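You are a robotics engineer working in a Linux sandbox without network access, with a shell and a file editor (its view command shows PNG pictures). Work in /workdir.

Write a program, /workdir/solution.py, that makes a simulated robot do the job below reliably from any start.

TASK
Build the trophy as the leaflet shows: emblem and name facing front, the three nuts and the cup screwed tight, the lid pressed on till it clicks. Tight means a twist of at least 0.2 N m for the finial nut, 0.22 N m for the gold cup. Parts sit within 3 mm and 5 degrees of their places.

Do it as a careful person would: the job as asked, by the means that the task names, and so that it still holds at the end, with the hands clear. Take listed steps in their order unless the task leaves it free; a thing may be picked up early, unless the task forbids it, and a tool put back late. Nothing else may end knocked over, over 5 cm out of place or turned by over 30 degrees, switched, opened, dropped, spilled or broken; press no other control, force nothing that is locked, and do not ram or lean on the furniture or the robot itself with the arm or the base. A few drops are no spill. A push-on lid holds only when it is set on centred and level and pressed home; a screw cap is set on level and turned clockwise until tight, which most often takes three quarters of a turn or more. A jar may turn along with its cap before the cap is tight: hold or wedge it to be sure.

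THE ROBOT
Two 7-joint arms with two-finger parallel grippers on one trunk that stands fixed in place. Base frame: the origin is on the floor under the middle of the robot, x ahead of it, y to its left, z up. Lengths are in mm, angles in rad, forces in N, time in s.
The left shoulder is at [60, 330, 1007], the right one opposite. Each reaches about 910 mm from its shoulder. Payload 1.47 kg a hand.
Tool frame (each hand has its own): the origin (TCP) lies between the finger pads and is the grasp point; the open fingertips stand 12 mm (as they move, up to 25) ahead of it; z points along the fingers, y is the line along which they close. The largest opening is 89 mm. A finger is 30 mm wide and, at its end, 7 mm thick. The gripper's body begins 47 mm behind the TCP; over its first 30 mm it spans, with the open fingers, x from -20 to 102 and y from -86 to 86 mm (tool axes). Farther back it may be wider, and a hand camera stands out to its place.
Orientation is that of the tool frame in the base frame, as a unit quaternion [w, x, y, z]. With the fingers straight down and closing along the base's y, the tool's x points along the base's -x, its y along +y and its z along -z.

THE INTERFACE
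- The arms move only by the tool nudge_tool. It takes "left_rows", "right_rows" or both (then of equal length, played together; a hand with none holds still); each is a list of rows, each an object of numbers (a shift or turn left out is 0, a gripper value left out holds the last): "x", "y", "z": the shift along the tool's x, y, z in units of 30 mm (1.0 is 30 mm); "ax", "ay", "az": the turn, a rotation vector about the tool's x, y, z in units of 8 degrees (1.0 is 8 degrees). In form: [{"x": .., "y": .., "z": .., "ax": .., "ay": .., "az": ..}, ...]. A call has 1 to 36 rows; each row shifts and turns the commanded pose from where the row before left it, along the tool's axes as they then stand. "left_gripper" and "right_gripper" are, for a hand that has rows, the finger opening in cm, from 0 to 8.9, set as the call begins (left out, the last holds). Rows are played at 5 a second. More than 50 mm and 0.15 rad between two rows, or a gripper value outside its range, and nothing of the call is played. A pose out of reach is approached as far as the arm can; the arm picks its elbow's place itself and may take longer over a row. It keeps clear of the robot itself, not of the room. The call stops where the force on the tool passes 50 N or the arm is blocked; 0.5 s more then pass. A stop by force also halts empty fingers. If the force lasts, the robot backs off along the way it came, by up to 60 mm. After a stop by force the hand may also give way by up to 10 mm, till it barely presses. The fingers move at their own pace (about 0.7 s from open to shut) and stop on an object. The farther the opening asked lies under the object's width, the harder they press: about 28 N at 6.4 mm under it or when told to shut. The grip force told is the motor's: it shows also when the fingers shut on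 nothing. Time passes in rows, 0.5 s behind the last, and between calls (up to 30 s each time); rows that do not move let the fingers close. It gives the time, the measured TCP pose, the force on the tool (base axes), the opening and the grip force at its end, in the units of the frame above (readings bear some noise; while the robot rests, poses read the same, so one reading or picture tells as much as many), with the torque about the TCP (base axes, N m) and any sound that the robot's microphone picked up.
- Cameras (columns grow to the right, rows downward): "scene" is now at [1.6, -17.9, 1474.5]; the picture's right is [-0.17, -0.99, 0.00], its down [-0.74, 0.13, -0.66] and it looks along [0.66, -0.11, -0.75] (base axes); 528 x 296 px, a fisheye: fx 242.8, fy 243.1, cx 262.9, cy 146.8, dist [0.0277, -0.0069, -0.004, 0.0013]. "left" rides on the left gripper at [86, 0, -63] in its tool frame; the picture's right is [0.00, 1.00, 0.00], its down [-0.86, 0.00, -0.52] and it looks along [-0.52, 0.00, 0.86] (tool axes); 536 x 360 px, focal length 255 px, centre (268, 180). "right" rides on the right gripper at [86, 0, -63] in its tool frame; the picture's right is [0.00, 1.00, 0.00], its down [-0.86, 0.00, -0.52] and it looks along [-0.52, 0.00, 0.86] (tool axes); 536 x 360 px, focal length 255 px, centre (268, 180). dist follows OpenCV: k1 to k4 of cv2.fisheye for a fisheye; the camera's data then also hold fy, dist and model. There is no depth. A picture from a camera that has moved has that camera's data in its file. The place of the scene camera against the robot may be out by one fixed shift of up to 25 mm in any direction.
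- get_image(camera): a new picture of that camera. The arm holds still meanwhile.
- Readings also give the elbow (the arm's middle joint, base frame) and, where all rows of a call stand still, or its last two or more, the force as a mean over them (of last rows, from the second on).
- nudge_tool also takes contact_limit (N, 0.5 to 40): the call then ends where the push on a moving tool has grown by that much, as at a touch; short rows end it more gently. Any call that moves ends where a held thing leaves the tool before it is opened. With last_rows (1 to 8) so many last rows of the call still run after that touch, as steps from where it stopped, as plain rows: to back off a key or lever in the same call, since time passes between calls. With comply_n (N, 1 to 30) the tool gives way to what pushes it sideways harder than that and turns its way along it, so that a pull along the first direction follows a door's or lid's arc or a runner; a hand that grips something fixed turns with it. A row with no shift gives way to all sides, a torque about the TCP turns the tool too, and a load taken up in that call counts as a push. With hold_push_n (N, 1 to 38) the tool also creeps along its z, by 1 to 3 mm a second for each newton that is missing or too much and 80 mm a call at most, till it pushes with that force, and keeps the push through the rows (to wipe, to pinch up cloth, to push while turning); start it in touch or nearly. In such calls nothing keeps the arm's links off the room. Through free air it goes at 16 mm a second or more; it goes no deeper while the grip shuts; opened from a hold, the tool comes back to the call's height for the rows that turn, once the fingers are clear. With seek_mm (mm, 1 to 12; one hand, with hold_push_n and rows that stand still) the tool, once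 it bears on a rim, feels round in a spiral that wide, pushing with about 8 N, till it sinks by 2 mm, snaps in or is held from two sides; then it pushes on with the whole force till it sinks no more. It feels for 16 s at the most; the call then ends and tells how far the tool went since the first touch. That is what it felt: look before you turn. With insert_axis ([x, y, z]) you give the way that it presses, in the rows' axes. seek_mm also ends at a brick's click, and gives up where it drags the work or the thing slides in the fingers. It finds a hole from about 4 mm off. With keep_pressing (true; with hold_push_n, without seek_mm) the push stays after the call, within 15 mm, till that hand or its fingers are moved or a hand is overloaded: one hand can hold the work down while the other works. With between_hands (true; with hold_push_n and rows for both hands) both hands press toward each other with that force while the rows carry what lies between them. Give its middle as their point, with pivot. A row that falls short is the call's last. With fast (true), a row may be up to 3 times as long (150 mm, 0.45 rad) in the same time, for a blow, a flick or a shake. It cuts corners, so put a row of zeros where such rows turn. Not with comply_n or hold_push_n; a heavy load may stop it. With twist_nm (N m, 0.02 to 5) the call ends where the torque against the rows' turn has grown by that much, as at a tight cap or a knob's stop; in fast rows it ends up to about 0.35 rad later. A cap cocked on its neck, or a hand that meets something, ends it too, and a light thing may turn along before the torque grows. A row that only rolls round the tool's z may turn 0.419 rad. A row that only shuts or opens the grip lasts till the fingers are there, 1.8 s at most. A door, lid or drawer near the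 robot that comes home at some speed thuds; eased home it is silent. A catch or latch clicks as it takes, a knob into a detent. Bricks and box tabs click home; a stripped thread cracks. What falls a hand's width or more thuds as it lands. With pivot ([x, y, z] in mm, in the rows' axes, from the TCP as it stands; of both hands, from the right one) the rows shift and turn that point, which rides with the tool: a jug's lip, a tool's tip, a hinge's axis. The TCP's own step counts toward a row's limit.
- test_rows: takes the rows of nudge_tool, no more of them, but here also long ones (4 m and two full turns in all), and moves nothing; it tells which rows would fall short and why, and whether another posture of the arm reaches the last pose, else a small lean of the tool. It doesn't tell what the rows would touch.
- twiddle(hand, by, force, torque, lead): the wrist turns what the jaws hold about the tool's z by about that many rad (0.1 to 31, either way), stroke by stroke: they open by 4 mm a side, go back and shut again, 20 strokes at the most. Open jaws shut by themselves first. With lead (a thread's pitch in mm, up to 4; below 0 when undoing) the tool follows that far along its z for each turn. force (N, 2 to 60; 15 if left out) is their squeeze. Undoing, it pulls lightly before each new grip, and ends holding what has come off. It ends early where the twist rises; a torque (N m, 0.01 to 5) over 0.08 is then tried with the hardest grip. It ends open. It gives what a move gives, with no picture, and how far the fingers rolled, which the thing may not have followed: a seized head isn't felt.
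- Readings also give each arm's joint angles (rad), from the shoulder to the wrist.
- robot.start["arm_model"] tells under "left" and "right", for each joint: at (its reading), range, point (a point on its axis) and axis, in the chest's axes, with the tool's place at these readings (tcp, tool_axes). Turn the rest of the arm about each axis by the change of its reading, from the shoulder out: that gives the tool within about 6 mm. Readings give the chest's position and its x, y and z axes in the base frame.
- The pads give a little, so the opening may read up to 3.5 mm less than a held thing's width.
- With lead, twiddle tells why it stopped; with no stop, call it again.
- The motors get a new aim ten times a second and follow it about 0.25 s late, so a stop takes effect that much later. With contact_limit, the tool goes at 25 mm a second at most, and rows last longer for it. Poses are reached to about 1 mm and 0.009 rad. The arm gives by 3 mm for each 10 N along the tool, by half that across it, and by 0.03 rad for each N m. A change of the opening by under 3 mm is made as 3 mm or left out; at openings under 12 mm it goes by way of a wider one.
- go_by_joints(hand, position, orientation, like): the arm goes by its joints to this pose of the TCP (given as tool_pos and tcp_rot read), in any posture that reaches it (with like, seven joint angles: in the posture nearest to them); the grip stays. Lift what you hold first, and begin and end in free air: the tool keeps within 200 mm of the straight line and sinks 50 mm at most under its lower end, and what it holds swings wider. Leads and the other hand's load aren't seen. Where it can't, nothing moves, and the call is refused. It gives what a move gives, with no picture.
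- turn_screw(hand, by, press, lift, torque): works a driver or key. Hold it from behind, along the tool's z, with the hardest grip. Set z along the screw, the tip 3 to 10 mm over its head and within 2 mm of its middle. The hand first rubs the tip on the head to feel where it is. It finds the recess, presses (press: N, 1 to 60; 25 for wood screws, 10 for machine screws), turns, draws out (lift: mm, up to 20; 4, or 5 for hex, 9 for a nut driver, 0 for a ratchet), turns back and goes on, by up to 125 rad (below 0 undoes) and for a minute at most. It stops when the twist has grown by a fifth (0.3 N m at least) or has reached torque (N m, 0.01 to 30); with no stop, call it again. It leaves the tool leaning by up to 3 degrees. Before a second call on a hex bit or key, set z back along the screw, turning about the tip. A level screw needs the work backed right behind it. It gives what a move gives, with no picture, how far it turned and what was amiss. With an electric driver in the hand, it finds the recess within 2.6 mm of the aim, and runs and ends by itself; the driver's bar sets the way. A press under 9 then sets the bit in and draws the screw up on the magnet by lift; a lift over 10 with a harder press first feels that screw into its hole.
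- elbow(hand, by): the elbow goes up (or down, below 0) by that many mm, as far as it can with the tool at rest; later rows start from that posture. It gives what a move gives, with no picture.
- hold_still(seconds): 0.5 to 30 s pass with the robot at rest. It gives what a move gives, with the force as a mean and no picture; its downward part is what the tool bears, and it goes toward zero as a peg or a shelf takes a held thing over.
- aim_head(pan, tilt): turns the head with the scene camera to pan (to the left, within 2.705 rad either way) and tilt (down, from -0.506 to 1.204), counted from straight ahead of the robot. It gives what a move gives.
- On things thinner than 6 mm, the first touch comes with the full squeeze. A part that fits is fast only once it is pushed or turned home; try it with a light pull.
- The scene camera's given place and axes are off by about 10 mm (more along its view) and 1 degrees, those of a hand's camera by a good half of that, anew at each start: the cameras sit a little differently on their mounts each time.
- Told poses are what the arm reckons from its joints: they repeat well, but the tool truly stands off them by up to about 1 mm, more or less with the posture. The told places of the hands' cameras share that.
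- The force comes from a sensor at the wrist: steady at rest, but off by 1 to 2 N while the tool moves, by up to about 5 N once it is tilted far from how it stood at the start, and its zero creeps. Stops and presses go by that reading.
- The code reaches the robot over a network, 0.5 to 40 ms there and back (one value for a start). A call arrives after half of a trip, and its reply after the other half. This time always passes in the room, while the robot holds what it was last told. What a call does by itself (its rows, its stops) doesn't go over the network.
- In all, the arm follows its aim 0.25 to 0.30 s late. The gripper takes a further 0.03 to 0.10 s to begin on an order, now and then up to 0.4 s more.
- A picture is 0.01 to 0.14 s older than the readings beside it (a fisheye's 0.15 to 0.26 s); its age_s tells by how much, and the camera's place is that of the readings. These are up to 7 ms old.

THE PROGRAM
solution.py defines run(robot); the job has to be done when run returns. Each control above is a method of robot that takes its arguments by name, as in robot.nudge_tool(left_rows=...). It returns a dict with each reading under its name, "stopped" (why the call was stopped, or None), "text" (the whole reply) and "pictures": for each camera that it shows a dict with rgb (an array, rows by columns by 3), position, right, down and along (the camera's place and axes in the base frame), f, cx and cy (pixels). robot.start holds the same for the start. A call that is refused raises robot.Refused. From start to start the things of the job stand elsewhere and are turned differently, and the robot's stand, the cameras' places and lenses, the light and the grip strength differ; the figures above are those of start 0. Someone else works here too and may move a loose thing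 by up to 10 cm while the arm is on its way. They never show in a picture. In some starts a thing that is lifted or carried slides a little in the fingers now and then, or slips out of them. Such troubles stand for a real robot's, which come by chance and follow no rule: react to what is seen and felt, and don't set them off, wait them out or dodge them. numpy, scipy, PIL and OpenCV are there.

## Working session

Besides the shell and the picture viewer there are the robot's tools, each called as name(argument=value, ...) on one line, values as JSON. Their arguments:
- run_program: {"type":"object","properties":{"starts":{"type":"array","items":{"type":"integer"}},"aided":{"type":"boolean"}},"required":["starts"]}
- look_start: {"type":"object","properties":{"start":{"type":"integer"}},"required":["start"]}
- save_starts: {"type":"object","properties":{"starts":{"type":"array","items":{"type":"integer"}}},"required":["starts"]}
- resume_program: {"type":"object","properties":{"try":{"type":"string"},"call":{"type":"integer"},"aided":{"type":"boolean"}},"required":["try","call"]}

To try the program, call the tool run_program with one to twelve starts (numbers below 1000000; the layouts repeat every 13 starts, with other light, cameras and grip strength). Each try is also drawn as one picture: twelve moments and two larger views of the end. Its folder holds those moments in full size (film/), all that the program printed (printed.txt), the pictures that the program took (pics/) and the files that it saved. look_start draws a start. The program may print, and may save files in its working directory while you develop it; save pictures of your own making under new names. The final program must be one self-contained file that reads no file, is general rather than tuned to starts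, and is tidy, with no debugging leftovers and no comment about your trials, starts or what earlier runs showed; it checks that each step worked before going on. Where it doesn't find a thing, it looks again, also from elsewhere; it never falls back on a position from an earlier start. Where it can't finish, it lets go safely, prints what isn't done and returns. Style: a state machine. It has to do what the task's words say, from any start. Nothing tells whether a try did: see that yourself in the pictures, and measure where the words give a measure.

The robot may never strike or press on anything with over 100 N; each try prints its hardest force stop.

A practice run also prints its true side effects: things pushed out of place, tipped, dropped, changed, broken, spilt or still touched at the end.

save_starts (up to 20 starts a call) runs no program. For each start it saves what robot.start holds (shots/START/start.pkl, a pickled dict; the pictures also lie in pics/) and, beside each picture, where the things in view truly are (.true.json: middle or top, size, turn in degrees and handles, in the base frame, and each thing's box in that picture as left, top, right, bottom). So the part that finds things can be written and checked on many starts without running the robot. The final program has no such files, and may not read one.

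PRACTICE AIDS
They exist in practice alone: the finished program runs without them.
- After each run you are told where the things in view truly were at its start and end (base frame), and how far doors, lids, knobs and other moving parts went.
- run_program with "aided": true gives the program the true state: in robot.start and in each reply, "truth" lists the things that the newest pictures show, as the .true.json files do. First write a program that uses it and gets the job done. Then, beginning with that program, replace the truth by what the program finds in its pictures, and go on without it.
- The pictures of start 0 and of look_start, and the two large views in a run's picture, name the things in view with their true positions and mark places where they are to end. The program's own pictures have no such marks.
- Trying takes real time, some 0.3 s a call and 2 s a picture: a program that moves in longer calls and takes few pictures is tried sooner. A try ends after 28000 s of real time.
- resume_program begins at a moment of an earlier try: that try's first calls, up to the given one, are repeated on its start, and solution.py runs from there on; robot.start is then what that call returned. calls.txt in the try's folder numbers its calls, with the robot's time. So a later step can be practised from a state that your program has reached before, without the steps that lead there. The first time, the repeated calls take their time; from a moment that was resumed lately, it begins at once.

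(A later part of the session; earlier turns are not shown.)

```bash
cd /workdir; cat src/d_arm.py src/e_plan.py
```

```text
# ---------------------------------------------------------------- the arms

class Trouble(Exception):
    """A step went wrong, in a way that a fresh look and another try may mend."""


def pointing(azimuth, tilt=0):
    """Tool axes: fingers down, the camera toward the azimuth, the fingertips swung toward it by the tilt."""
    return turn(Z, azimuth) @ turn(Y, -tilt) @ np.diag([1.0, -1, -1])


def azimuth_of(pose):
    return wrap(bearing(pose.R[:, 1]) + 90)


def between(a, b, share):
    """A pose on the way from a to b; the wrist never rolls through the back, where its joint ends."""
    first, last = azimuth_of(a), azimuth_of(b)
    A, B = turn(Z, -first) @ a.R, turn(Z, -last) @ b.R
    rest = A @ Rotation.from_rotvec(share * rotvec(A.T @ B)).as_matrix()
    return Pose(a.p + share * (b.p - a.p), turn(Z, first + share * (last - first)) @ rest)


def hand_boxes(opening):
    """The hand as boxes in the tool's frame (middles, half sizes); y counts as its absolute value."""
    half, tip = opening / 2, fingertip(opening)
    spans = np.array([[(-16, 16), (half, half + 8), (tip - 15, tip)],
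                      [(-16, 16), (half, half + 14), (tip - 38, tip - 15)],
                      [(-16, 16), (half, half + 26), (tip - 52, tip - 38)],
                      [(-16, 16), (half, half + 38), (tip - 60, tip - 52)],
                      [(-15, 15), (half, half + 44), (tip - 66, tip - 60)],
                      [(-15, 15), (half, half + 50), (tip - 100, tip - 66)],
                      [(-20, 20), (-53, 53), (-77, -47)],
                      [(20, 106), (-16, 16), (-100, -47)],
                      [(-40, 40), (-53, 53), (-260, -77)]])
    return spans.mean(2), np.diff(spans, axis=2)[..., 0] / 2


def clearance(tool, opening, points):
    """The least distance from the hand to the points."""
    local = tool.inverse(points)
    local = local[(abs(local[:, :2]) < 135).all(1) & (local[:, 2] < 55)]
    local[:, 1] = abs(local[:, 1])
    middles, halves = hand_boxes(opening)
    beyond = abs(local[:, None] - middles) - halves
    distances = np.linalg.norm(np.maximum(beyond, 0), axis=2) + np.minimum(beyond.max(2), 0)
    return distances.min(initial=25)


class Arm:
    """One arm: its readings, the pose it was last told, its camera and what it holds."""

    POSTURE = [0, -0.2, 0, 2.0, 0, 1.2, 0]
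    UPPER, FORE, SPAN = 297.6, 351.2, 638  # the two long links, and the most that the wrist gets from the shoulder

    def __init__(self, robot, name):
        self.robot, self.name, self.side = robot, name, 1 if name == 'left' else -1
        self.shoulder = np.array([60, 330 * self.side, 1007])
        self.rest = Pose((440, 330 * self.side, 1040), pointing(0))
        self.mount = Mount()
        self.load = None  # the held thing, with its pose in the tool's frame
        self.gripped = 0  # the opening on it
        self.read(robot.start)
        self.aim = self.pose

    def read(self, reply):
        w, x, y, z = reply[self.name + '_tcp_rot']
        self.pose = Pose(reply[self.name + '_tool_pos'], Rotation.from_quat([x, y, z, w]).as_matrix())
        self.opening, self.joints = reply[self.name + '_width'], reply[self.name + '_joint angles']
        self.force, self.moment = np.array(reply[self.name + '_force']), np.array(reply[self.name + '_moment'])
        self.stopped, self.text = reply['stopped'] or '', reply['text']

    def look(self):
        return View(self.robot.get_image(camera=self.name)['pictures'][self.name], self.mount, self.pose, self.opening)

    @property
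    def held(self):
        return Thing(self.load.shape, self.pose @ self.load.pose)

    @property
    def contorted(self):
        return self.joints[5] < 0.05 or abs(self.joints[4]) > 2

    def wrist(self, pose):
        """Where the wrist stands from the shoulder, for a pose of the tool."""
        along, out = pose.R[:, 2], (pose.p - self.shoulder) * (1, 1, 0)
        across = out - (out @ along) * along
        return pose.p - 246.6 * along - 76 * across / np.linalg.norm(across) - self.shoulder

    def radial(self, point):
        return bearing(point - self.shoulder)

    def azimuths(self, point):
        """The least and the greatest azimuth to which the wrist rolls at a point."""
        return max(self.radial(point) - 148, -167), min(self.radial(point) + 148, 167)

    def underside(self, pose):
        """The direction, square to the forearm, in which the wrist usually bends."""
        wrist = self.wrist(pose)
        span = np.linalg.norm(wrist)
        drop = math.acos(np.clip((self.FORE ** 2 + span ** 2 - self.UPPER ** 2) / (2 * self.FORE * span), -1, 1))
        drop += math.radians(12.75) - math.atan2(wrist[2], flat(wrist))
        return -math.sin(drop) * wrist * (1, 1, 0) / flat(wrist) - math.cos(drop) * Z

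    def spare_bend(self, pose):
        """By how many degrees the wrist stays clear of the straight line, where it would flip."""
        return math.degrees(math.asin(np.clip(pose.R[:, 2] @ self.underside(pose), -1, 1))) - 8

    def slack(self, pose):
        """How far (mm) a pose lies inside the arm's reach."""
        least, most = self.azimuths(pose.p)
        if not least <= azimuth_of(pose) <= most:
            return -1
        return min(self.SPAN - np.linalg.norm(self.wrist(pose)), 3 * self.spare_bend(pose))

    def within_reach(self, pose):
        """The pose, bent down and drawn toward the shoulder as far as it has to be."""
        for _ in range(2):
            axis = np.cross(pose.R[:, 2], self.underside(pose))
            pose = Pose(pose.p, turn(axis / np.linalg.norm(axis), max(-self.spare_bend(pose), 0)) @ pose.R)
        wrist = self.wrist(pose)
        excess = flat(wrist) - math.sqrt(max(self.SPAN ** 2 - wrist[2] ** 2, 0))
        return pose.shifted(-max(excess, 0) * wrist * (1, 1, 0) / flat(wrist))

    def play(self, poses, grip=None, **options):
        """Plays one row for each pose; says whether all were played."""
        if grip is not None:
            options[self.name + '_gripper'] = float(np.clip(grip, 0, 89)) / 10
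        for first in range(0, len(poses), 36):
            rows = []
            for pose in poses[first:first + 36]:
                step = self.aim.inverse @ pose
                values = (*step.p / 30, *rotvec(step.R) / math.radians(8))
                rows.append(dict(zip(('x', 'y', 'z', 'ax', 'ay', 'az'), map(float, values))))
                self.aim = pose
            self.read(self.robot.nudge_tool(**{self.name + '_rows': rows}, **options))
            if "on the row's line" in self.stopped:
                self.aim = Pose((*self.aim.p[:2], self.pose.p[2]), self.aim.R)
            elif self.stopped or 'hold_push_n' in options:
                self.aim = self.pose
            if self.load and abs(self.opening - self.gripped) > 3.5:
                name, self.load = self.load.shape.name, None
                raise Trouble(f'the {name} left the fingers')
            if self.stopped:
                return False
        return True

    def line(self, goal, step, start=None, degrees=7.5):
        """Poses from the start to the goal, at most a step (mm) and so many degrees apart."""
        start = start or self.aim
        swing = abs(azimuth_of(goal) - azimuth_of(start))
        bend = math.degrees(np.linalg.norm(rotvec(between(start, goal, 0.01).R.T @ start.R))) * 100
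        count = math.ceil(max(np.linalg.norm(goal.p - start.p) / step, max(swing, bend) / degrees, 1))
        return [between(start, goal, (i + 1) / count) for i in range(count)]

    def follow(self, poses, grip=None):
        """Goes through free air."""
        rows = [row for a, b in zip([self.aim] + poses, poses) for row in self.line(b, 45, a, 8.4)]
        played = self.play(rows, grip)
        off = np.linalg.norm(self.pose.p - self.aim.p) + 100 * np.linalg.norm(rotvec(self.aim.R.T @ self.pose.R))
        if not played or off > 12:
            raise Trouble(f'the {self.name} arm did not get where it was sent: {self.stopped or "out of reach"}')
        self.aim = between(self.aim, self.pose, 0.3)

    def move(self, goal, step=15):
        self.follow(self.line(goal, step))

    def settle(self, goal, within=0.6):
        """Goes to a pose nearby and takes out what the joints' friction leaves over."""
        self.move(goal, step=12)
        for _ in range(3):
            miss, skew = goal.p - self.pose.p, rotvec(goal.R @ self.pose.R.T)
            if flat(miss) < within and np.linalg.norm(skew) < 0.01:
                break
            self.play([self.aim.twisted(0.7 * miss, 0.5 * skew, self.aim.p)])

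    def lower(self, by, force, step=2.5):
        """Goes straight down till it has gone so far or meets the force; says whether it met it."""
        return not self.play(self.line(self.aim.shifted(-by * Z), step), contact_limit=force)

    def nudge(self, by):
        self.play([self.aim.shifted(by)])

    def spin(self, degrees, sink=0, grip=None, **options):
        """Rolls the upright hand, once its fingers are at the new opening; says whether it rolled all the way."""
        start, shares = self.aim, np.linspace(0, 1, math.ceil(abs(degrees) / 23.5) + 1)[1:]
        poses = [Pose(start.p - share * sink * Z, turn(Z, share * degrees) @ start.R) for share in shares]
        return self.play([start] * (0 if grip is None else 3) + poses, grip, **options)

        self.play([self.aim], opening)

    def twiddle(self, **options):
        self.read(self.robot.twiddle(hand=self.name, **options))
        self.aim = self.pose

    def go_by_joints(self, pose):
        x, y, z, w = map(float, Rotation.from_matrix(pose.R).as_quat())
        self.read(self.robot.go_by_joints(hand=self.name, position=pose.p.tolist(), orientation=[w, x, y, z],
                                          like=self.POSTURE))
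        self.aim = self.pose


# ---------------------------------------------------------------- the leaflet

class Grip:
    """A way to hold a part: its width there, the fingertips' height on it, and how the hand may stand to it.

    `bearings` are the hand's azimuths against the part's own axes, None if any will do.
    `square` tells that the fingers turn the part square to themselves; `play` is how far they open to let go.
    """

    def __init__(self, width, low, tilts, bearings=None, square=False, play=10):
        self.width, self.low, self.tilts, self.bearings, self.square, self.play = width, low, tilts, bearings, square, play
        self.opening = width + 18

    def tool(self, part, azimuth, tilt):
        back, R = np.clip(tilt / 3.5, -8, 8), pointing(azimuth, tilt)
        height = self.low + (16 - abs(back)) * abs(math.sin(math.radians(tilt)))
        return Pose(part.p + height * Z - R @ (-back, 0, fingertip(self.width)), R)

    def tilted(self, tilts):
        return Grip(self.width, self.low, tilts, self.bearings, self.square, self.play)


MILD, ANY = (0, 8, 16, 24, 32), (0, 8, 16, 24, 32, 40, 44, 48, -12, -24)
GRIPS = {PLATE: Grip(4.2, 16, [0], (-90, 90), square=True), MEDALLION: Grip(9, 48, [0], (-90, 90), square=True, play=6),
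         RING: Grip(35, 1.5, MILD), GREEN_COLUMN: Grip(26, 44, MILD), BLUE_COLUMN: Grip(26, 44, MILD),
         DECK: Grip(33.5, 12.5, MILD), NUT: Grip(25.7, 3, [0]), STEM: Grip(30.8, 1.5, MILD), COLLAR: Grip(29, 1.5, MILD),
         CUP: Grip(60.8, 45, [0], [*range(60, 121, 15), *range(-120, -59, 15)], play=17),
         LID: Grip(14.6, 18.5, MILD)}
SHIFTING_GRIPS = {shape: grip.tilted(ANY) for shape, grip in GRIPS.items() if shape is not PLATE}
SHIFTING_GRIPS[MEDALLION] = Grip(42, 26, ANY, (0, 180), square=True)
SHIFTING_GRIPS[CUP] = Grip(60.8, 50, ANY, [*range(45, 136, 9), *range(-135, -44, 9)])


class Step:
    """One part to fit. `seat` is its place on the base; `entry` is how far above that it meets its rod, slot or thread.

    `drop` is how far above the seat the hand has to stop; `yaws` are the turns at which the part may be set on.
    """

    def __init__(self, where, shape, seat, entry, drop=0, yaws=range(-165, 166, 15), finish='slide'):
        self.name, self.shape, self.seat = f'{where} {shape.name}'.strip(), shape, np.array(seat, float)
        self.entry, self.drop, self.yaws, self.finish = entry, drop, yaws, finish


def on_rods(tier, shapes, height, **details):
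    return [Step(f'{tier} {where}'.strip(), shape, rod + height * Z, ROD_TOP - height, **details)
            for where, shape, rod in zip(('rear', 'right', 'left'), shapes, RODS)]


STEPS = [Step('', PLATE, (SLOT_X, 0, SLAB_TOP), 7.5, yaws=[0], finish='slot'),
         Step('', MEDALLION, (0, 0, SLAB_TOP), 7.5, drop=1.5, yaws=[0], finish='slot'),
         *on_rods('lower', [RING] * 3, SLAB_TOP, drop=48),
         *on_rods('', [GREEN_COLUMN, BLUE_COLUMN, BLUE_COLUMN], 41),
         *on_rods('upper', [RING] * 3, 111),
         Step('', DECK, 123 * Z, 18, yaws=(0, 120, -120)),
         *on_rods('', [NUT] * 3, 132.5, drop=8.5, yaws=[160], finish='screw'),
         Step('', STEM, 147.5 * Z, 43.5),
         Step('', COLLAR, 173.3 * Z, 17.7),
         Step('', CUP, 183 * Z, 8, drop=8, yaws=[34], finish='screw'),
         Step('', LID, 244.2 * Z, 4.8, finish='press')]


# ---------------------------------------------------------------- planning

WORK = np.array([635, -56, 0])  # where the base is within an upright hand's reach, and still wholly on the table
FRONT, RIGHT, LEFT = 546, -630, 590  # the table's edges
PICK_HOVER, SEAT_HOVER = 55, 14


class Bench:
    """What is known of the table: the base with the parts fitted to it, the loose things, the leaflet behind."""

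    def __init__(self):
        self.table, self.base, self.fitted, self.loose = 740, None, [], []
        self.deck_shift = np.zeros(3)  # the deck has some play on the rods
        self.failures = []  # the stances of plans that went wrong
        self.ys = np.arange(-60, 520, 12)
        self.back = np.full(len(self.ys), 765.0)  # up to this x, the table is known to be free of the leaflet

    def seat(self, step, yaw=0):
        on_deck = step.seat[2] > 120 and flat(step.seat) < 1
        return (self.base.pose @ upright(step.seat, yaw)).shifted(self.deck_shift * on_deck)

    @property
    def trophy(self):
        return [self.base] + [Thing(step.shape, self.seat(step)) for step in self.fitted] if self.base else []

    def solids(self, things=None):
        return [points for thing in (self.trophy + self.loose if things is None else things) for points in thing.solids]

    def obstacles(self, without=None):
        leaflet = [np.c_[self.back + 0.55 * h, self.ys, np.full(len(self.ys), self.table + h)] for h in range(0, 300, 12)]
        return np.vstack(leaflet + [thing.skin for thing in self.trophy + self.loose if thing is not without])

    def wanted(self):
        """How many things of each kind should still be loose."""
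        counts = {kind: count - sum(step.shape is kind.part.shape for step in self.fitted) for kind, count in KIT.items()}
        counts[HOLDER], counts[BASE] = 1 - counts[FULL_HOLDER], int(not self.fitted)
        return {kind: count for kind, count in counts.items() if count}

    def take_stock(self, found):
        """Takes over what a survey has found; a known thing that it missed is kept."""
        known, self.loose = self.loose + [self.base] * bool(self.base), []
        found = [thing for thing in found if FRONT < thing.pose.p[0] < 1000 and RIGHT < thing.pose.p[1] < LEFT]
        missed = [thing for thing in known if all(flat(thing.middle - other.middle) > 20 for other in found)]
        for kind, count in self.wanted().items():
            things = [thing for thing in found + missed if thing.shape is kind][:count]
            if kind is not BASE:
                self.loose += things
            elif things:
                self.base = things[0]
        for x, y, _ in (thing.pose.p for thing in self.loose):
            self.back = np.maximum(self.back, x + 25 - 0.35 * abs(self.ys - y))

    def missing(self):
        things = self.loose + [self.base] * bool(self.base)
        return [kind for kind, count in self.wanted().items() if sum(thing.shape is kind for thing in things) < count]

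    def spares(self, shape):
        return [thing for thing in self.loose if thing.part.shape is shape]

    def zone(self, centre, radius):
        """A round patch of the table, short of the leaflet."""
        points = lathe((radius, self.table), at=centre * (1, 1, 0))
        points[:, 0] = np.minimum(points[:, 0], np.interp(points[:, 1], self.ys, self.back, left=2000))
        return points

    @property
    def base_placed(self):
        return bool(self.fitted) or (flat(self.base.pose.p - WORK) < 3 and abs(self.base.pose.yaw) < 3)

    def sweep(self):
        """The corners of the base where it stands and at the work place."""
        corners = box((-88, 82), (-81, 81), [0])
        return np.vstack([self.base.pose(corners), corners + WORK + self.table * Z])

    def sweep_gap(self, points):
        sides = ConvexHull(self.sweep()[:, :2]).equations
        return (points[..., :2] @ sides[:, :2].T + sides[:, 2]).max(-1)

    def in_the_way(self):
        """The loose things that the base would push, or that would be hard to take once the trophy stands beside them."""
        return [thing for thing in self.loose if self.sweep_gap(thing.skin).min() < (-2 if thing.shape is DECK else 10)
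                or flat(thing.pose.p - WORK) < 138]

    def free_spots(self, thing, arm):
        """Places for a thing that leave room round it and that the arm reaches with an upright hand, the best first."""
        radius = thing.shape.radius
        spots = box(np.arange(FRONT, 780, 10), np.arange(RIGHT, 500, 10), [self.table])
        gaps = cKDTree(self.obstacles(thing)[:, :2]).query(spots[:, :2])[0]
        gaps = np.min([gaps, spots[:, 0] - FRONT, spots[:, 1] - RIGHT], 0) - radius
        merits = np.minimum(gaps, 45) - 0.05 * np.linalg.norm(spots - thing.pose.p, axis=1)
        apart = (np.linalg.norm((spots - WORK)[:, :2], axis=1) > 150 + radius) & (self.sweep_gap(spots) > 35 + radius)
        for i in np.argsort(-merits):
            if apart[i] and gaps[i] > 15 and arm.slack(Pose(spots[i] + 150 * Z, pointing(0))) > 15:
                yield spots[i]

    def route(self, arm, goal, opening):
        """The lowest clear way to a pose, as the poses of its rise and those of the rest."""
        points = self.obstacles()
        tree = cKDTree(points) if arm.load else None
        hanging = arm.load.skin if arm.load else box((-16, 16), (-50, 50), [25])

        def gap(poses, width):
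            gaps = [clearance(pose, width, points) for pose in poses]
            gaps += [tree.query(pose(hanging), distance_upper_bound=25)[0].min() for pose in poses if tree]
            return min(gaps, default=25)

        best, tried = (4, None), None
        for height in range(85, 400, 15):
            lifts = [max(self.table + height - end(hanging)[:, 2].min(), 0) for end in (arm.aim, goal)]
            if lifts == tried:
                continue
            tried, first, last = lifts, arm.aim.shifted(lifts[0] * Z), goal.shifted(lifts[1] * Z)
            rise, over, fall = ([arm.within_reach(pose) for pose in arm.line(b, step, a)] if needed else []
                                for a, b, step, needed in ((arm.aim, first, 22, lifts[0]), (first, last, 30, True),
                                                           (last, goal, 22, lifts[1])))
            least = min(gap(over, max(opening, arm.opening)), gap(rise, arm.opening) + 9, gap(fall, opening) + 9)
            if least > best[0]:
                best = least, (rise, over + fall)
            if least > 12:
                break
        if best[1] is None:
            raise Trouble(f'there is no clear way for the {arm.name} hand')
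        return best[1]


class Plan:
    """How an arm takes a thing, and where it takes it: to a step's seat or to a spot on the table."""

    def __init__(self, arm, thing, grip, azimuth, tilt):
        self.arm, self.thing, self.grip, self.tilt = arm, thing, grip, tilt
        self.bearing = wrap(azimuth - thing.part.pose.yaw) if thing.part.shape.period else 0
        self.azimuth, self.step, self.place = azimuth, None, None
        self.hold = self.tool.inverse @ self.part

    @property
    def part(self):
        """The part's pose where it stands; a round one counts as facing the hand's way."""
        part = self.thing.part
        return part.pose if part.shape.period else upright(part.pose.p, self.azimuth)

    @property
    def tool(self):
        return self.grip.tool(self.part, self.part.yaw + self.bearing, self.tilt)


def picks(bench, arms, things, grip):
    """The ways to take one of the things: those with ample room first, and among them the easiest."""
    options = []
    for thing, arm, tilt in itertools.product(things, arms, grip.tilts):
        part = thing.part.pose
        for azimuth in [wrap(part.yaw + b) for b in grip.bearings] if grip.bearings else range(-165, 166, 15):
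            tool = grip.tool(part, azimuth, tilt)
            slack = min(arm.slack(tool), arm.slack(tool.shifted(PICK_HOVER * Z)))
            if slack > 1:
                effort = (abs(tilt) + 0.08 * abs(azimuth - arm.radial(part.p)) + max(12 - slack, 0)
                          + 0.05 * abs(part.p[1] - arm.shoulder[1]) + 0.1 * flat(part.p - WORK)
                          + 5 * bench.failures.count((thing.shape, arm, tilt, round(azimuth / 30))))
                options.append((effort, (arm, thing, grip, azimuth, tilt), tool))
    obstacles = {thing: bench.obstacles(thing) for thing in things}
    tight = []
    for _, option, tool in sorted(options, key=lambda entry: entry[0]):
        gap = min(clearance(tool.shifted(h * Z), grip.opening, obstacles[option[1]]) for h in (0, 28, PICK_HOVER))
        if gap > 13:
            yield Plan(*option)
        elif gap > 3:
            tight.append((gap, option))
    for _, option in sorted(tight, key=lambda entry: -entry[0]):
        yield Plan(*option)


def landing(arm, hold, opening, places, heights, obstacles):
    """The best of these poses for a held part that has to pass through the heights above it; None if none will do."""
    best = -np.inf, None
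    for place in places:
        tools = [(place @ hold.inverse).shifted(h * Z) for h in heights]
        slack = min(map(arm.slack, tools))
        if slack > 0:
            gap = min(clearance(tool, opening, obstacles) for tool in tools)
            merit = min(gap, 12) + min(slack, 12) / 2 - 0.03 * abs(azimuth_of(tools[0]) - arm.radial(place.p))
            if gap > 1 and merit > best[0]:
                best = merit, place
    return best[1]


def plan_step(bench, arms, step):
    """A plan that takes a spare part straight to the step's seat; None if there is none."""
    grip, failed = GRIPS[step.shape], set()
    seats = [bench.seat(step, yaw) for yaw in step.yaws]
    for plan in picks(bench, arms, bench.spares(step.shape), grip):
        stance = plan.arm, plan.tilt, round(plan.bearing)
        if stance in failed or (step.finish == 'screw' and plan.hold.inverse.yaw + step.yaws[0] < 0):
            continue
        plan.step, plan.place = step, landing(plan.arm, plan.hold, grip.width + grip.play, seats,
                                              (step.drop, step.entry + SEAT_HOVER), bench.obstacles(plan.thing))
        if plan.place:
            return plan
        failed.add(stance)
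    return None


def spot_for(bench, arms, arm, thing, hold, opening):
    """Where an arm can set down a part that it holds so, handy for its own step; None if there is no such place."""
    shape = thing.part.shape
    home = arms[1] if shape in (DECK, NUT, STEM, COLLAR, CUP, LID) else arms[0]
    yaws = range(-30, 31, 15) if shape is MEDALLION else range(-180, 180, 20)
    obstacles = bench.obstacles(thing)
    for spot in itertools.islice(bench.free_spots(thing, home), 60):
        place = landing(arm, hold, opening, [upright(spot, yaw) for yaw in yaws], (0, PICK_HOVER), obstacles)
        if place:
            return place
    return None


def plan_shift(bench, arms, things):
    """A plan that sets one of the things down at a handier place; None if there is none."""
    for thing in things:
        grip, failed = SHIFTING_GRIPS.get(thing.part.shape), set()
        for plan in picks(bench, arms, [thing], grip) if grip else ():
            if (plan.arm, plan.tilt) not in failed:
                plan.place = spot_for(bench, arms, plan.arm, thing, plan.hold, grip.opening)
                if plan.place:
                    return plan
                failed.add((plan.arm, plan.tilt))
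    return None
```

```bash
cd /workdir; cat src/f_job.py
```

```text
# ---------------------------------------------------------------- the job

# Views for the left hand, as (place, azimuth, tilt); the right hand takes their mirror images.
SURVEY = [((720, 400, 1010), 5, 31), ((720, 140, 1010), -15, 25), ((640, 230, 930), -85, 12),
          ((640, 260, 930), 70, 12), ((780, 280, 930), 0, 34), ((690, 300, 930), 0, 0)]
SEARCH = [((620, 480, 960), 0, 10), ((770, 470, 950), 20, 34), ((560, 300, 960), 0, 0), ((580, 130, 950), -30, 5),
          ((760, 120, 950), -40, 34), ((560, 170, 930), -70, 30)]
HOPS = [(0, 0), (1.2, 0), (-1.2, 0), (0, 0), (0, 1.4), (0, -1.4), (1.2, 1.4), (1.2, -1.4), (-1.2, -1.4), (-1.2, 1.4),
        (2.4, 0), (-2.4, 0), (0, 3), (0, -3), (0, 4.6), (0, -4.6)]
PITCH = 1.25
TIGHT = 0.3  # N m; the leaflet asks for 0.2 on the nuts and 0.22 on the cup
MOST_SETBACKS = 25


class Builder:
    """The state machine: each state does one piece of the job, checks it, and returns the next state."""

    def __init__(self, robot):
        self.robot, self.bench = robot, Bench()
        self.arms = Arm(robot, 'left'), Arm(robot, 'right')
        self.arm = self.arms[0]  # the one at work; the other one rests
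        self.plan = None
        self.seated = self.fastened = False  # how far the present step's part has got
        self.located_by = None  # the arm whose camera last placed the base
        self.fresh = False  # nothing has been moved since the last survey
        self.setbacks = self.searches = 0

    def run(self, state=None):
        state = state or self.ready
        while state:
            try:
                state = state()
            except (Trouble, self.robot.Refused) as trouble:
                print('Setback:', trouble)
                self.setbacks += 1
                state = self.recover if self.setbacks < MOST_SETBACKS else self.give_up

    @property
    def step(self):
        return STEPS[len(self.bench.fitted)]

    # ------------------------------------------------------------ moving and looking

    def use(self, arm):
        if arm is not self.arm:
            self.travel(self.arm.rest)
            self.arm = arm
        return arm

    def travel(self, goal, opening=None):
        arm = self.arm
        rise, rest = self.bench.route(arm, goal, opening or arm.opening)
        if opening and rise:
            arm.follow(rise)
            rise = []
        arm.follow(rise + rest, opening)

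    def look_from(self, pose):
        """A picture from this pose, or from as near above it as there is room."""
        obstacles = self.bench.obstacles()
        poses = (self.arm.within_reach(pose.shifted(lift * Z)) for lift in range(0, 300, 15))
        self.travel(next((p for p in poses if clearance(p, 89, obstacles) > 20), self.arm.rest), 89)
        return self.arm.look()

    def locate(self, extra=()):
        """Places the base anew, by a look from above it. Returns that view."""
        arm, bench = self.arm, self.bench
        base, *parts = bench.trophy + list(extra)
        top = max(thing.skin[:, 2].max() for thing in [base] + parts)
        view = self.look_from(Pose((*base.pose.p[:2], top + 60), pointing(arm.radial(base.pose.p), 17)))
        guide = next((part for part in parts if part.shape is DECK), base)
        trial = Thing(guide.shape, guide.pose)
        above = [part for part in parts if part is not guide and part.middle[2] > guide.pose.p[2]]
        (share, seen), = fit([view], [trial], [freedom(x=5, y=5, rz=4 * (guide is base))], spans=(10, 6, 3, 2),
                             covers=bench.solids(above))
        if share < 0.45 or seen < 40:
            raise Trouble(f'the {guide.shape.name} is not where it was')
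        if guide is base:
            base.pose = trial.pose
        else:
            shift = (trial.pose.p - base.pose.p) * (1, 1, 0)
            bench.deck_shift = shift / max(flat(shift), 1)
            base.pose = base.pose.shifted(shift - bench.deck_shift)
        self.located_by = arm
        return view

    def check_zone(self, view, zone, known):
        if not self.fresh and strays(view, zone, self.bench.solids() + known):
            raise Trouble('something has been put in the way')

    def check_hold(self):
        """Looks whether a tall part has swung round in the fingers, and if so, takes over how it sits now."""
        arm, seen = self.arm, self.arm.held
        if seen.shape.height > 30 and seen.shape not in (DECK, LID):
            (share, _), = fit([arm.look()], [seen], [freedom(x=3, z=3, ry=4, axes=arm.pose.R)], spans=(10, 6, 3, 2))
            if share > 0.7 and seen.pose.lean > 5:
                arm.load.pose = arm.pose.inverse @ seen.pose
                return False
        return True

    def above_place(self):
        return self.arm.held.pose.p[2] - self.plan.place.p[2]

    def over_place(self, height):
        """The tool's pose that holds the part at this height above its place."""
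        return (self.plan.place @ self.arm.load.pose.inverse).shifted(height * Z)

    def find_slot(self, entry, drop):
        """Lets the held part down into a slot; where it meets the rim, it tries again a little to the side."""
        arm, rim = self.arm, entry
        for offset in HOPS:
            arm.settle(self.over_place(rim + 4).shifted(self.plan.place.R @ (*offset, 0)), within=0.4)
            arm.lower(rim + 4 - drop + 2 * (not drop), 4, 1)
            if self.above_place() < rim - 3.5:
                return True
            rim = max(rim, self.above_place())
            arm.nudge(4 * Z)
        return False

    def let_go(self, opening, lift):
        arm = self.arm
        arm.load = None
        arm.set_grip(opening)
        arm.move(arm.within_reach(arm.aim.shifted(lift * Z)))

    # ------------------------------------------------------------ states: finding out what to do

    def ready(self):
        for arm in self.arms:
            arm.go_by_joints(arm.rest)
        return self.take_stock

    def take_stock(self):
        """Looks over the table with both hands' cameras, and from more places while something is missing."""
        bench, views = self.bench, {arm: [] for arm in self.arms}
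        covers = bench.solids(bench.trophy + self.on_seat()) if bench.fitted else ()
        for stations in SURVEY, SEARCH:
            for arm in sorted(self.arms, key=lambda a: a is not self.arm):
                self.use(arm)
                views[arm] += [self.look_from(Pose((x, y * arm.side, z), pointing(azimuth * arm.side, tilt)))
                               for (x, y, z), azimuth, tilt in stations]
                if not arm.mount.known:
                    bench.table = calibrate(views[arm], bench.table) or bench.table
            if all(arm.mount.known for arm in self.arms):
                bench.take_stock(survey(sum(views.values(), []), bench.wanted(), bench.table, covers))
                if not set(bench.missing()) - {thing.shape for thing in self.on_seat()}:
                    break
        if bench.base is None:
            raise Trouble('the base is not to be seen')
        self.fresh, self.located_by = True, None
        return self.inspect

    def on_seat(self):
        """The present step's part at its seat, if it has been left there."""
        return [Thing(self.step.shape, self.bench.seat(self.step, self.plan.place.yaw - self.bench.base.pose.yaw))
                ] if self.seated else []

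    def inspect(self):
        """Looks at the trophy; a step counts as done when its part is seen at its seat."""
        bench = self.bench
        if self.seated:
            view = self.locate(self.on_seat())
            part, = self.on_seat()
            if not shows(view, part):
                if not self.fresh:
                    raise Trouble(f'the {self.step.name} is not to be seen at its seat')
                self.seated = self.step.shape in [kind.part.shape for kind in bench.missing()]
        if self.seated and not self.fastened:
            return self.regrip
        if self.seated:
            print('Fitted:', self.step.name)
            bench.fitted.append(self.step)
        self.seated = self.fastened = False
        return self.choose if len(bench.fitted) < len(STEPS) else self.park

    def choose(self):
        """Decides what comes next: making room, bringing the base near, or the leaflet's next step."""
        bench, step = self.bench, self.step
        if not bench.base_placed:
            self.plan = plan_shift(bench, self.arms, bench.in_the_way())
            return self.fetch if self.plan else self.drag
        spares = bench.spares(step.shape)
        if not spares:
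            self.searches += 1
            if self.searches > 2:
                print(f'The {step.name} is not to be found.')
                return self.give_up
            return self.take_stock
        neighbours = [thing for thing in bench.loose if thing not in spares and flat(thing.middle - spares[0].middle) < 130]
        self.plan = plan_step(bench, self.arms, step) or plan_shift(bench, self.arms, spares + neighbours)
        if not self.plan:
            raise Trouble(f'there is no way to take the {step.name}')
        if self.plan.step and self.located_by is not self.use(self.plan.arm):
            self.locate()
        return self.fetch

    # ------------------------------------------------------------ states: handling

    def drag(self):
        """Draws the base to the work place by the frame of its slot."""
        arm, bench = self.use(self.arms[1]), self.bench
        self.check_zone(self.locate(), bench.sweep(), [])
        base = bench.base
        tool = base.pose @ Pose((SLOT_X, 0, SLAB_TOP + 1 + fingertip(15)), pointing(-90))
        self.travel(tool.shifted(25 * Z), 32)
        if not shows(arm.look(), base):
            raise Trouble('the base has been moved')
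        tool = base.pose @ Pose((SLOT_X, 0, SLAB_TOP + 1 + fingertip(15)), pointing(-90))
        arm.move(tool.shifted(20 * Z))
        arm.lower(20, 6, 4)
        if arm.pose.p[2] > tool.p[2] + 3:
            raise Trouble('the fingers met something above the slot')
        arm.set_grip(5)
        if abs(arm.opening - 14) > 4:
            raise Trouble('the fingers missed the slot')
        hold = arm.pose.inverse @ base.pose
        way = (WORK - base.pose.p) * (1, 1.2, 0)  # the pads creep along the frame
        goal = upright(base.pose.p + way) @ hold.inverse
        self.fresh = False
        arm.play(arm.line(goal, 6))
        for _ in range(2):
            arm.nudge((goal.p - arm.pose.p) * (1, 1, 0))
        arm.nudge(arm.pose.p - arm.aim.p)
        base.pose = upright((*WORK[:2], bench.table)).shifted((arm.pose.p - goal.p) * (1, 1, 0))
        self.let_go(32, 25)
        self.locate()
        return self.choose

    def fetch(self):
        """Takes the planned thing off the table."""
        plan, bench = self.plan, self.bench
        arm, thing, grip = self.use(plan.arm), plan.thing, plan.grip
        self.travel(plan.tool.shifted(PICK_HOVER * Z), grip.opening)
        view = arm.look()
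        if not shows(view, thing):
            bench.loose.remove(thing)
            raise Trouble(f'the {thing.shape.name} is not where it was')
        self.check_zone(view, bench.zone(thing.pose.p, thing.shape.radius + 45), [])
        tool, self.fresh = plan.tool, False
        arm.move(tool.shifted(40 * Z))
        arm.lower(arm.pose.p[2] - tool.p[2], 5, 5)
        if arm.pose.p[2] > tool.p[2] + 3:
            raise Trouble(f'the fingers met something on their way down to the {thing.shape.name}')
        arm.set_grip(grip.width - 8)
        if abs(arm.opening - grip.width) > 2.8:
            bench.loose.remove(thing)
            raise Trouble(f'the fingers missed the {thing.shape.name}')
        hold = arm.pose.inverse @ plan.part
        arm.load = Thing(thing.part.shape, Pose(hold.p * (1, 0, 1), plan.hold.R if grip.square else hold.R))
        arm.gripped = arm.opening
        bench.loose.remove(thing)
        if thing.shape is FULL_HOLDER:
            bench.loose.append(Thing(HOLDER, thing.pose))
        arm.move(arm.aim.shifted(40 * Z))
        return self.offer if plan.step else self.set_down

    def set_down(self):
        """Stands the held part on the table."""
        arm, bench, plan = self.arm, self.bench, self.plan
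        self.travel(self.over_place(PICK_HOVER))
        self.check_hold()
        arm.move(self.over_place(25))
        if arm.load.shape is PLATE:
            stands, shape = self.find_slot(HOLDER.height - 6, 0), FULL_HOLDER
        else:
            stands, shape = arm.lower(35, 4, 3) and self.above_place() < 12, arm.load.shape
        if not stands:
            raise Trouble(f'the {arm.load.shape.name} did not come to stand')
        thing = Thing(shape, upright((*arm.held.pose.p[:2], bench.table), arm.held.pose.yaw))
        bench.loose = [other for other in bench.loose if flat(other.middle - thing.middle) > 15] + [thing]
        self.let_go(plan.grip.opening, PICK_HOVER)
        if not shows(arm.look(), thing):
            bench.loose.remove(thing)
            raise Trouble(f'the {thing.shape.name} does not stand where it was set down')
        return self.choose

    def offer(self):
        """Brings the held part over its seat."""
        plan, step = self.plan, self.plan.step
        plan.place = self.bench.seat(step, min(step.yaws, key=lambda yaw: abs(wrap(
            yaw + self.bench.base.pose.yaw - plan.place.yaw))))
        self.travel(self.over_place(step.entry + SEAT_HOVER))
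        if not self.check_hold():
            raise Trouble(f'the {step.name} has slid in the fingers')
        self.arm.settle(self.over_place(step.entry + 8))
        return {'slot': self.slot_in, 'slide': self.slide_on, 'screw': self.start_thread, 'press': self.press}[step.finish]

    def leave_on_seat(self):
        step, grip = self.plan.step, self.plan.grip
        self.seated = self.fastened = True
        self.let_go(grip.width + grip.play, step.entry + SEAT_HOVER - self.above_place())
        return self.inspect

    def slot_in(self):
        step = self.plan.step
        if not self.find_slot(step.entry, step.drop):
            raise Trouble(f'the {step.name} does not go into its slot')
        return self.leave_on_seat

    def slide_on(self):
        """Lets the part down over its rod, feeling for the way where it meets the rod's end."""
        arm, step = self.arm, self.plan.step
        if arm.lower(16, 5, 1.5):
            arm.play([arm.aim], hold_push_n=8, seek_mm=4, insert_axis=(arm.aim.R.T @ -Z).tolist())
        if self.above_place() > step.entry - 5:
            raise Trouble(f'the {step.name} does not go on')
        for _ in range(4):
            before = self.above_place()
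            if before < step.drop + 2:
                break
            arm.nudge(0.3 * arm.force * (1, 1, 0) + 1.5 * Z)
            arm.lower(before - step.drop + 1.5 + 2 * (not step.drop), 6, 3)
            if self.above_place() > before - 1:
                break
        return self.leave_on_seat

    def start_thread(self):
        """Sets the part on its thread and turns it till a light pull shows that the thread has taken."""
        arm, step = self.arm, self.plan.step
        for offset in [(0, 0)] + [2.2 * turn(Z, angle)[:2, 0] for angle in (0, 180, 90, 270)]:
            if flat(offset):
                arm.settle(self.over_place(step.entry + 8).shifted((*offset, 0)))
            weight = arm.force[2]
            arm.lower(17, 4, 1)
            arm.nudge(-1.5 * Z)
            stroke = min(azimuth_of(arm.aim) - arm.azimuths(arm.aim.p)[0], 280)
            arm.spin(-stroke, stroke / 360 * PITCH)
            arm.nudge(5.5 * Z)
            if arm.force[2] < weight - 2.5:
                arm.nudge(-4 * Z)
                arm.load, self.seated = None, True
                return self.wind
            arm.nudge(2 * Z)
            arm.spin(stroke)
        raise Trouble(f'the thread of the {step.name} does not take')

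    def wind(self):
        """Runs the part down its thread, stroke by stroke, till the twist rises."""
        arm, step, grip = self.arm, self.plan.step, self.plan.grip
        for _ in range(14):
            start = arm.aim
            if step.shape is CUP:  # the fingers go back over its handles
                stroke, up = 180, start.shifted(22 * Z)
                back = [Pose(up.p, turn(Z, angle) @ up.R) for angle in np.linspace(0, stroke, 9)]
                arm.play([start] * 3 + back + [back[-1].shifted(-22 * Z)], grip.width + grip.play)
            else:
                stroke = arm.azimuths(start.p)[1] - 4 - azimuth_of(start)
                arm.spin(stroke, grip=grip.width + 8)
            if not arm.spin(-stroke, stroke / 360 * PITCH, grip.width - 20, twist_nm=0.13):
                break
        return self.tighten

    def tighten(self):
        """Turns the part on till the wrist feels the twist that is asked for, and checks that it is down."""
        arm, step, grip = self.arm, self.plan.step, self.plan.grip
        if step.shape is CUP:
            arm.set_grip(grip.width + 8)
            zero = arm.moment[2]
            arm.set_grip(grip.width - 20)
            for _ in range(40):
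                if arm.moment[2] - zero >= TIGHT:
                    self.fastened = True
                    break
                arm.spin(-1.5)
        else:
            for _ in range(3):
                arm.twiddle(by=2, force=25, torque=TIGHT + 0.02, lead=PITCH)
                self.fastened = 'torque asked for' in arm.stopped
                if self.fastened:
                    break
        height = (arm.pose @ self.plan.hold).p[2] - self.plan.place.p[2]
        self.let_go(grip.width + grip.play, step.entry + SEAT_HOVER)
        if not self.fastened or height > 4:
            self.fastened = False
            raise Trouble(f'the {step.name} is not screwed down tight')
        return self.inspect

    def press(self):
        """Sets the lid on and presses it straight down till it clicks."""
        arm, step, grip = self.arm, self.plan.step, self.plan.grip
        weight = arm.force * 1
        arm.lower(17, 5, 1)
        touch = arm.aim
        while not self.fastened and arm.force[2] - weight[2] < 40 and touch.p[2] - arm.aim.p[2] < 45:
            arm.nudge(0.3 * (arm.force - weight) * (1, 1, 0) - 4 * Z)
            self.fastened = 'snap' in arm.text or 'click' in arm.text
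        arm.play(arm.line(Pose((*touch.p[:2], arm.pose.p[2]), touch.R), 12))
        if not self.fastened:
            raise Trouble('the lid does not click')
        self.seated = True
        self.let_go(grip.width + grip.play, 25)
        return self.inspect

    def regrip(self):
        """Takes hold again of a part that sits on its thread and is not yet tight."""
        plan = self.plan
        arm, grip = self.use(plan.arm), plan.grip
        part, = self.on_seat()
        azimuth = -120
        if part.shape is CUP:
            view = self.locate([part])
            turned = [Thing(CUP, upright(part.pose.p, yaw)) for yaw in range(0, 180, 5)]
            yaw = max(turned, key=lambda cup: coverage(view, cup, view.hidden())).pose.yaw
            azimuth = wrap(yaw + 90 + 30, 180) - 30
        tool = grip.tool(part.pose.shifted(2 * Z), azimuth, 0)
        self.travel(tool.shifted(20 * Z), grip.width + grip.play)
        if arm.lower(20, 5, 4):
            raise Trouble(f'the fingers do not get down beside the {plan.step.name}')
        return self.wind

    # ------------------------------------------------------------ states: mending and ending

    def recover(self):
        """Takes a held part back to where it stood; with empty hands, looks at everything anew."""
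        arm, bench, plan = self.arm, self.bench, self.plan
        if plan:
            bench.failures.append((plan.thing.shape, plan.arm, plan.tilt, round(plan.azimuth / 30)))
        if arm.load:
            if flat(arm.held.pose.p - plan.place.p) < 30:
                clear = plan.step.entry + SEAT_HOVER if plan.step else PICK_HOVER
                arm.move(arm.aim.shifted(max(clear - self.above_place(), 0) * Z))
            tried = flat(plan.place.p - plan.part.p) < 1 and arm.load.shape is not PLATE
            plan.place = tried and spot_for(bench, self.arms, arm, arm.held, arm.load.pose, plan.grip.opening) or plan.part
            plan.step, self.located_by = None, None
            return self.set_down
        arm.set_grip(arm.opening + 10)
        if arm.contorted:
            arm.play(arm.line(Pose((*arm.pose.p[:2], bench.table + 400), arm.pose.R), 25))
            arm.go_by_joints(arm.rest.shifted(100 * Z))
        return self.take_stock

    def park(self):
        self.travel(self.arm.rest)
        print('The trophy is built.')

    def give_up(self):
        """Lets go where nothing falls far, and tells what is left."""
        arm = self.arm
        print('Not done:', ', '.join(step.name for step in STEPS[len(self.bench.fitted):]))
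        try:
            if arm.load:
                arm.lower(arm.held.pose.p[2] - self.bench.table + 5, 4, 5)
                self.let_go(arm.opening + 12, PICK_HOVER)
            self.travel(arm.rest)
        except (Trouble, self.robot.Refused) as trouble:
            print('The hand stays where it is:', trouble)


def run(robot):
    Builder(robot).run()
```

```bash
cd /workdir; cat my/dev.py; echo -----; cat my/lib.py; echo -----; cat my/fake.py; echo ------; cat my/cr.py; nproc; free -g
```

```text
# ---------------------------------------------------------------- development only
import pickle, os, re, time, io
class Logged:
    def __init__(s, robot, n=0):
        s._r = robot; s.n = n; s.start = robot.start; s.Refused = robot.Refused; s.last = {k: v for k, v in robot.start.items() if k not in ('pictures', 'arm_model')}; s.f = open('log.txt', 'a'); s.truth = None
    def note(s, *a): print(*a, file=s.f, flush=True)
    def __getattr__(s, name):
        def call(**kw):
            try: r = getattr(s._r, name)(**kw)
            except s.Refused as e: s.n += 1; s.note(s.n, 'REFUSED', name, e); raise
            s.n += 1
            if name == 'get_image':
                pic = dict(r['pictures'][kw['camera']]); s.truth = r.get('truth')
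                pickle.dump((pic, s.truth, s.last), open('p%04d_%s.pkl' % (s.n, kw['camera']), 'wb')); s.note(s.n, 'picture', kw['camera'])
            elif 'left_tool_pos' in r:
                s.last = {k: v for k, v in r.items() if k != 'pictures'}
                h = kw.get('hand') or ('left' if 'left_rows' in kw else 'right')
                o = {k: (len(v) if k.endswith('rows') else v if isinstance(v, (bool, str)) else np.round(v, 2).tolist()) for k, v in kw.items() if k not in ('hand', 'orientation', 'like', 'insert_axis')}
                s.note(s.n, name[:2], h[0], ' '.join('%s=%s' % (k.replace(h + '_', '')[:5], v) for k, v in o.items()), '>', r[h + '_tool_pos'], 'F', r[h + '_force'], 'Mz', r[h + '_moment'][2], 'w', r[h + '_width'], 't', r['t'], words(r))
            return r
        return call
def words(r):
    t = ' '.join(l for l in r['text'].split('\n') if not re.match(r'(\w+ joints allow a turn about the tool.s z of|\w+_mean force|t|left_\w+|right_\w+|left_joint angles|right_joint angles|chest \w+|head pan, tilt|truth):', l))
    t = re.sub(r"stopped in row (\d+) \(\w+ hand\): the force on the tool changed by as much as was asked; the commanded pose now lies on the row's line, as far along as the tool got", r'TOUCH\1', t)
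    return t.replace('; the commanded pose is now the measured one', '')[:300]
def _known():
    k = {n: v for n, v in globals().items() if isinstance(v, (type, Shape))}
    k.update({'step%d' % i: v for i, v in enumerate(STEPS)}); k.update({'grip ' + sh.name: v for sh, v in GRIPS.items()}); k.update({'shift ' + sh.name: v for sh, v in SHIFTING_GRIPS.items()})
    k.update({'shape ' + v.name: v for v in globals().get('LYING', [])})
    return k
def dump_state(b, state):
    ids = {id(v): n for n, v in _known().items() if not isinstance(v, type) or v.__module__ == __name__}; ids[id(b.robot)] = 'robot'
    class P(pickle.Pickler):
        def persistent_id(s, o): return ids.get(id(o))
    with open('s%04d_%s.pkl' % (b.robot.n, state), 'wb') as f: P(f).dump((b.robot.n, state, b.__dict__))
def load_state(f, robot):
    k = _known(); k['robot'] = robot
    class U(pickle.Unpickler):
        def persistent_load(s, n): return k[n]
    return U(open(f, 'rb')).load()
LOG = [None]
_fit = fit
def fit(views, things, *a, **k):
    before = [t.pose for t in things]; out = _fit(views, things, *a, **k)
    import sys; who = sys._getframe(1).f_code.co_name
    if LOG[0] and who in ('locate', 'shows', 'check_hold'):
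        t = things[0]; tr = [o for o in (LOG[0].truth or []) if np.linalg.norm(np.array(o['centre']) - t.middle) < 25]
        LOG[0].note('   ', who, t.shape.name, '%.2f/%d' % out[0], 'at', t.middle.round(1), 'yaw %.1f lean %.1f' % (t.pose.yaw, t.pose.lean), 'moved', (t.pose.p - before[0].p).round(1), [(o['centre'], o['yaw'], o['tilt']) for o in tr[:1]] or '')
    return out
STATES = 'ready take_stock inspect choose drag fetch set_down offer slot_in slide_on start_thread wind tighten press regrip recover park give_up'.split()
def _wrap(name):
    f = getattr(Builder, name)
    def g(self):
        r = self.robot; p = self.plan
        if name in ('choose', 'recover', 'offer', 'inspect', 'tighten', 'take_stock'): dump_state(self, name)
        r.note('==', name, '[%d]' % len(self.bench.fitted), *(('%s %s %s az %.0f tilt %d -> %s' % (p.arm.name, p.thing.shape.name, p.thing.pose.p[:2].round(), p.azimuth, p.tilt, p.step.name if p.step else p.place.p[:2].round()),) if name == 'fetch' else ()), '' if name not in ('choose',) else 'real %.0f' % (time.time() - T0))
        if name == 'choose' and HOOK: 
            alt = HOOK(self)
            if alt is not True: return alt
        try: nxt = f(self)
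        except Trouble as e: r.note('!! TROUBLE', e); raise
        if name == 'take_stock': r.note('   stock', self.bench.table, [(t.shape.name, *t.pose.p[:2].round().astype(int).tolist()) for t in self.bench.loose], 'missing', [k.name for k in self.bench.missing()])
        return nxt
    setattr(Builder, name, g)
for _n in STATES:
    if hasattr(Builder, _n): _wrap(_n)
T0 = time.time(); HOOK = None; RESUME = None
def run(robot):
    r = LOG[0] = Logged(robot); b = Builder(r); state = None
    if RESUME:
        r.n, name, d = load_state(RESUME, r); b.__dict__.update(d); state = getattr(b, name)
    b.run(state)
    r.note('END real %.0f cpu %.0f' % (time.time() - T0, time.process_time()))
-----
import sys,glob,pickle,json,time
for f in ('a_geom','b_parts','c_vision','d_arm','e_plan','f_job'): exec(compile(open(f'/workdir/src/{f}.py').read(),f,'exec'))
cv2.setNumThreads(1)
NAMES={'gold ring':RING,'blue column':BLUE_COLUMN,'green column':GREEN_COLUMN,'emblem medallion':MEDALLION,'name plate':FULL_HOLDER,'trophy deck':DECK,'cup stem':STEM,'finial nut':NUT,'gold cup':CUP}
def truth(s):
    tr={}
    for f in glob.glob(f'/workdir/shots/{s%13}/pics/*.true.json'):
        for o in json.load(open(f))['things']: tr[(o['name'],tuple(o['centre']))]=o
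    return list(tr.values())
def q2R(q): return Rotation.from_quat([q[1],q[2],q[3],q[0]]).as_matrix()
def load(f,mount,h):
    p,t,r=pickle.load(open(f,'rb')); v=View(p,mount,Pose(r[h+'_tool_pos'],q2R(r[h+'_tcp_rot'])),r[h+'_width']); v.rgb=p['rgb']; return v
class Fake:
    start=pickle.load(open('/workdir/shots/0/start.pkl','rb'))
-----
"""kinematic stand-in: runs the real state machine without physics or pictures"""
import lib; from lib import *; from t8 import stock
class R:
    class Refused(Exception): pass
    def __init__(s):
        s.start=Fake.start; s.P={h:Pose(s.start[h+'_tool_pos'],q2R(s.start[h+'_tcp_rot'])) for h in('left','right')}; s.w={'left':89,'right':89}; s.n=0; s.rows=0; s.turned=0; s.fz=0; s.mz=0
    def reply(s,stopped=None,text=''):
        s.n+=1; d={'stopped':stopped,'text':text}
        for h,P in s.P.items():
            x,y,z,w=Rotation.from_matrix(P.R).as_quat(); d.update({h+'_tool_pos':P.p,h+'_tcp_rot':[w,x,y,z],h+'_width':s.w[h],h+'_force':[0,0,s.fz],h+'_moment':[0,0,s.mz],h+'_joint angles':[0,0,0,1,0,1,0]})
        return d
    def go_by_joints(s,hand,position,orientation,like): s.P[hand]=Pose(position,q2R(orientation)); return s.reply()
    def twiddle(s,**k): return s.reply('rose to the torque asked for')
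    def nudge_tool(s,**k):
        h='left' if 'left_rows' in k else 'right'; b=s.b; st=s.state; assert 1<=len(k[h+'_rows'])<=36; s.fz=0; text=''
        if h+'_gripper' in k:
            g=k[h+'_gripper']*10; assert 0<=g<=89
            s.w[h]=max(g,14) if st=='drag' else max(g,b.plan.grip.width) if b.plan and st in('fetch','wind','tighten') and g<s.w[h] else g
        for r in k[h+'_rows']:
            d=np.array([r['x'],r['y'],r['z']])*30; a=np.radians(8)*np.array([r['ax'],r['ay'],r['az']]); s.rows+=1
            assert np.linalg.norm(d)<=50 and (np.linalg.norm(a)<=0.15 or (np.linalg.norm(a[:2])<1e-3 and abs(a[2])<=0.419)),(st,d,a)
            new=s.P[h]@Pose(d,Rotation.from_rotvec(a).as_matrix()); arm=b.arm
            if arm.slack(new)<-4 and arm.slack(new)!=-1 or abs(azimuth_of(new)-arm.radial(new.p))>155: s.warn.add((st,b.step.name if len(b.bench.fitted)<19 else '',round(arm.slack(new)/5)*5))
            if 'contact_limit' in k and arm.load:
                floor=b.plan.place.p[2]+(b.plan.step.entry if st=='start_thread' else 1.7 if st=='press' else 0); under=floor-(new@arm.load.pose).p[2]
                if under>0: s.P[h]=new.shifted(under*Z); s.turned=0; return s.reply("on the row's line")
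            s.P[h]=new
            if 'twist_nm' in k:
                s.turned+=np.degrees(a[2])
                if s.turned>1500: return s.reply('twist')
        if st=='start_thread' and d[2]<-5: s.fz=-5
        s.mz=s.mz+0.05 if st=='tighten' and a[2]>0.01 else 0
        return s.reply(text='snap' if st=='press' else '')
def one(n):
    r=R(); r.warn=set(); b=r.b=Builder(r); out=[]; t0=time.process_time()
    lib.shows=lambda *a,**k:True; lib.strays=lambda *a:False; lib.fit=lambda v,t,*a,**k:[(1,100)]*len(t); Arm.look=lambda s:None; lib.print=lambda *a:None
    def cal(v,t): b.arm.mount.known=True; return t
    lib.calibrate=cal; lib.survey=lambda *a:stock(n); lib.coverage=lambda *a:1
    state=b.ready
    try:
        while state:
            r.state=state.__name__
            if r.state=='fetch' and not b.plan.step: out.append('*%s t%d'%(b.plan.thing.shape.name,b.plan.tilt))
            state=state()
    except Exception as e:
        import traceback; out.append('FAIL at %s [%d] %r'%(r.state,len(b.bench.fitted),e)+('' if isinstance(e,Trouble) else traceback.format_exc()[-500:]))
    return '%d calls %d rows %d cpu %.0f %s %s'%(n,r.n,r.rows,time.process_time()-t0,'; '.join(out),sorted(r.warn) or '')
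if __name__=='__main__':
    from multiprocessing import Pool
    for x in Pool(2).imap(one,[int(a) for a in sys.argv[1:]] or [0,1,2,3,4,5,6,8,9,11]): print(x,flush=True)
------
import pickle,glob,cv2,numpy as np,re
def crop(run,n,c,half=45,out=230):
    p,t,r=pickle.load(open(glob.glob(f'/workdir/runs/{run}/p{n:04d}_*')[0],'rb'))
    d=np.array(c)-p['position']; u=p['cx']+p['f']*(d@p['right'])/(d@p['along']); v=p['cy']+p['f']*(d@p['down'])/(d@p['along'])
    h=int(half*p['f']/(d@p['along']))
    if not(0<u<536 and 0<v<360): return None
    im=np.ascontiguousarray(cv2.resize(cv2.getRectSubPix(p['rgb'],(2*h,2*h),(u,v)),(out,out),interpolation=cv2.INTER_CUBIC)[...,::-1]); cv2.putText(im,str(n),(3,14),0,0.45,(0,0,255),1); return im
def sheet(ims,cols):
    ims=[i for i in ims if i is not None]
    while len(ims)%cols: ims.append(ims[0]*0)
    cv2.imwrite('/workdir/my/v.png',np.vstack([np.hstack(ims[i:i+cols]) for i in range(0,len(ims),cols)]))
def pics(run,a,b,h=''): return [n for n in sorted(int(f.split('/p')[-1][:4]) for f in glob.glob(f'/workdir/runs/{run}/p[0-9]*{h}*.pkl')) if a<=n<=b]
2
               total        used        free      shared  buff/cache   available
Mem:               3           0           3           0           0           3
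Swap:              0           0           0
```

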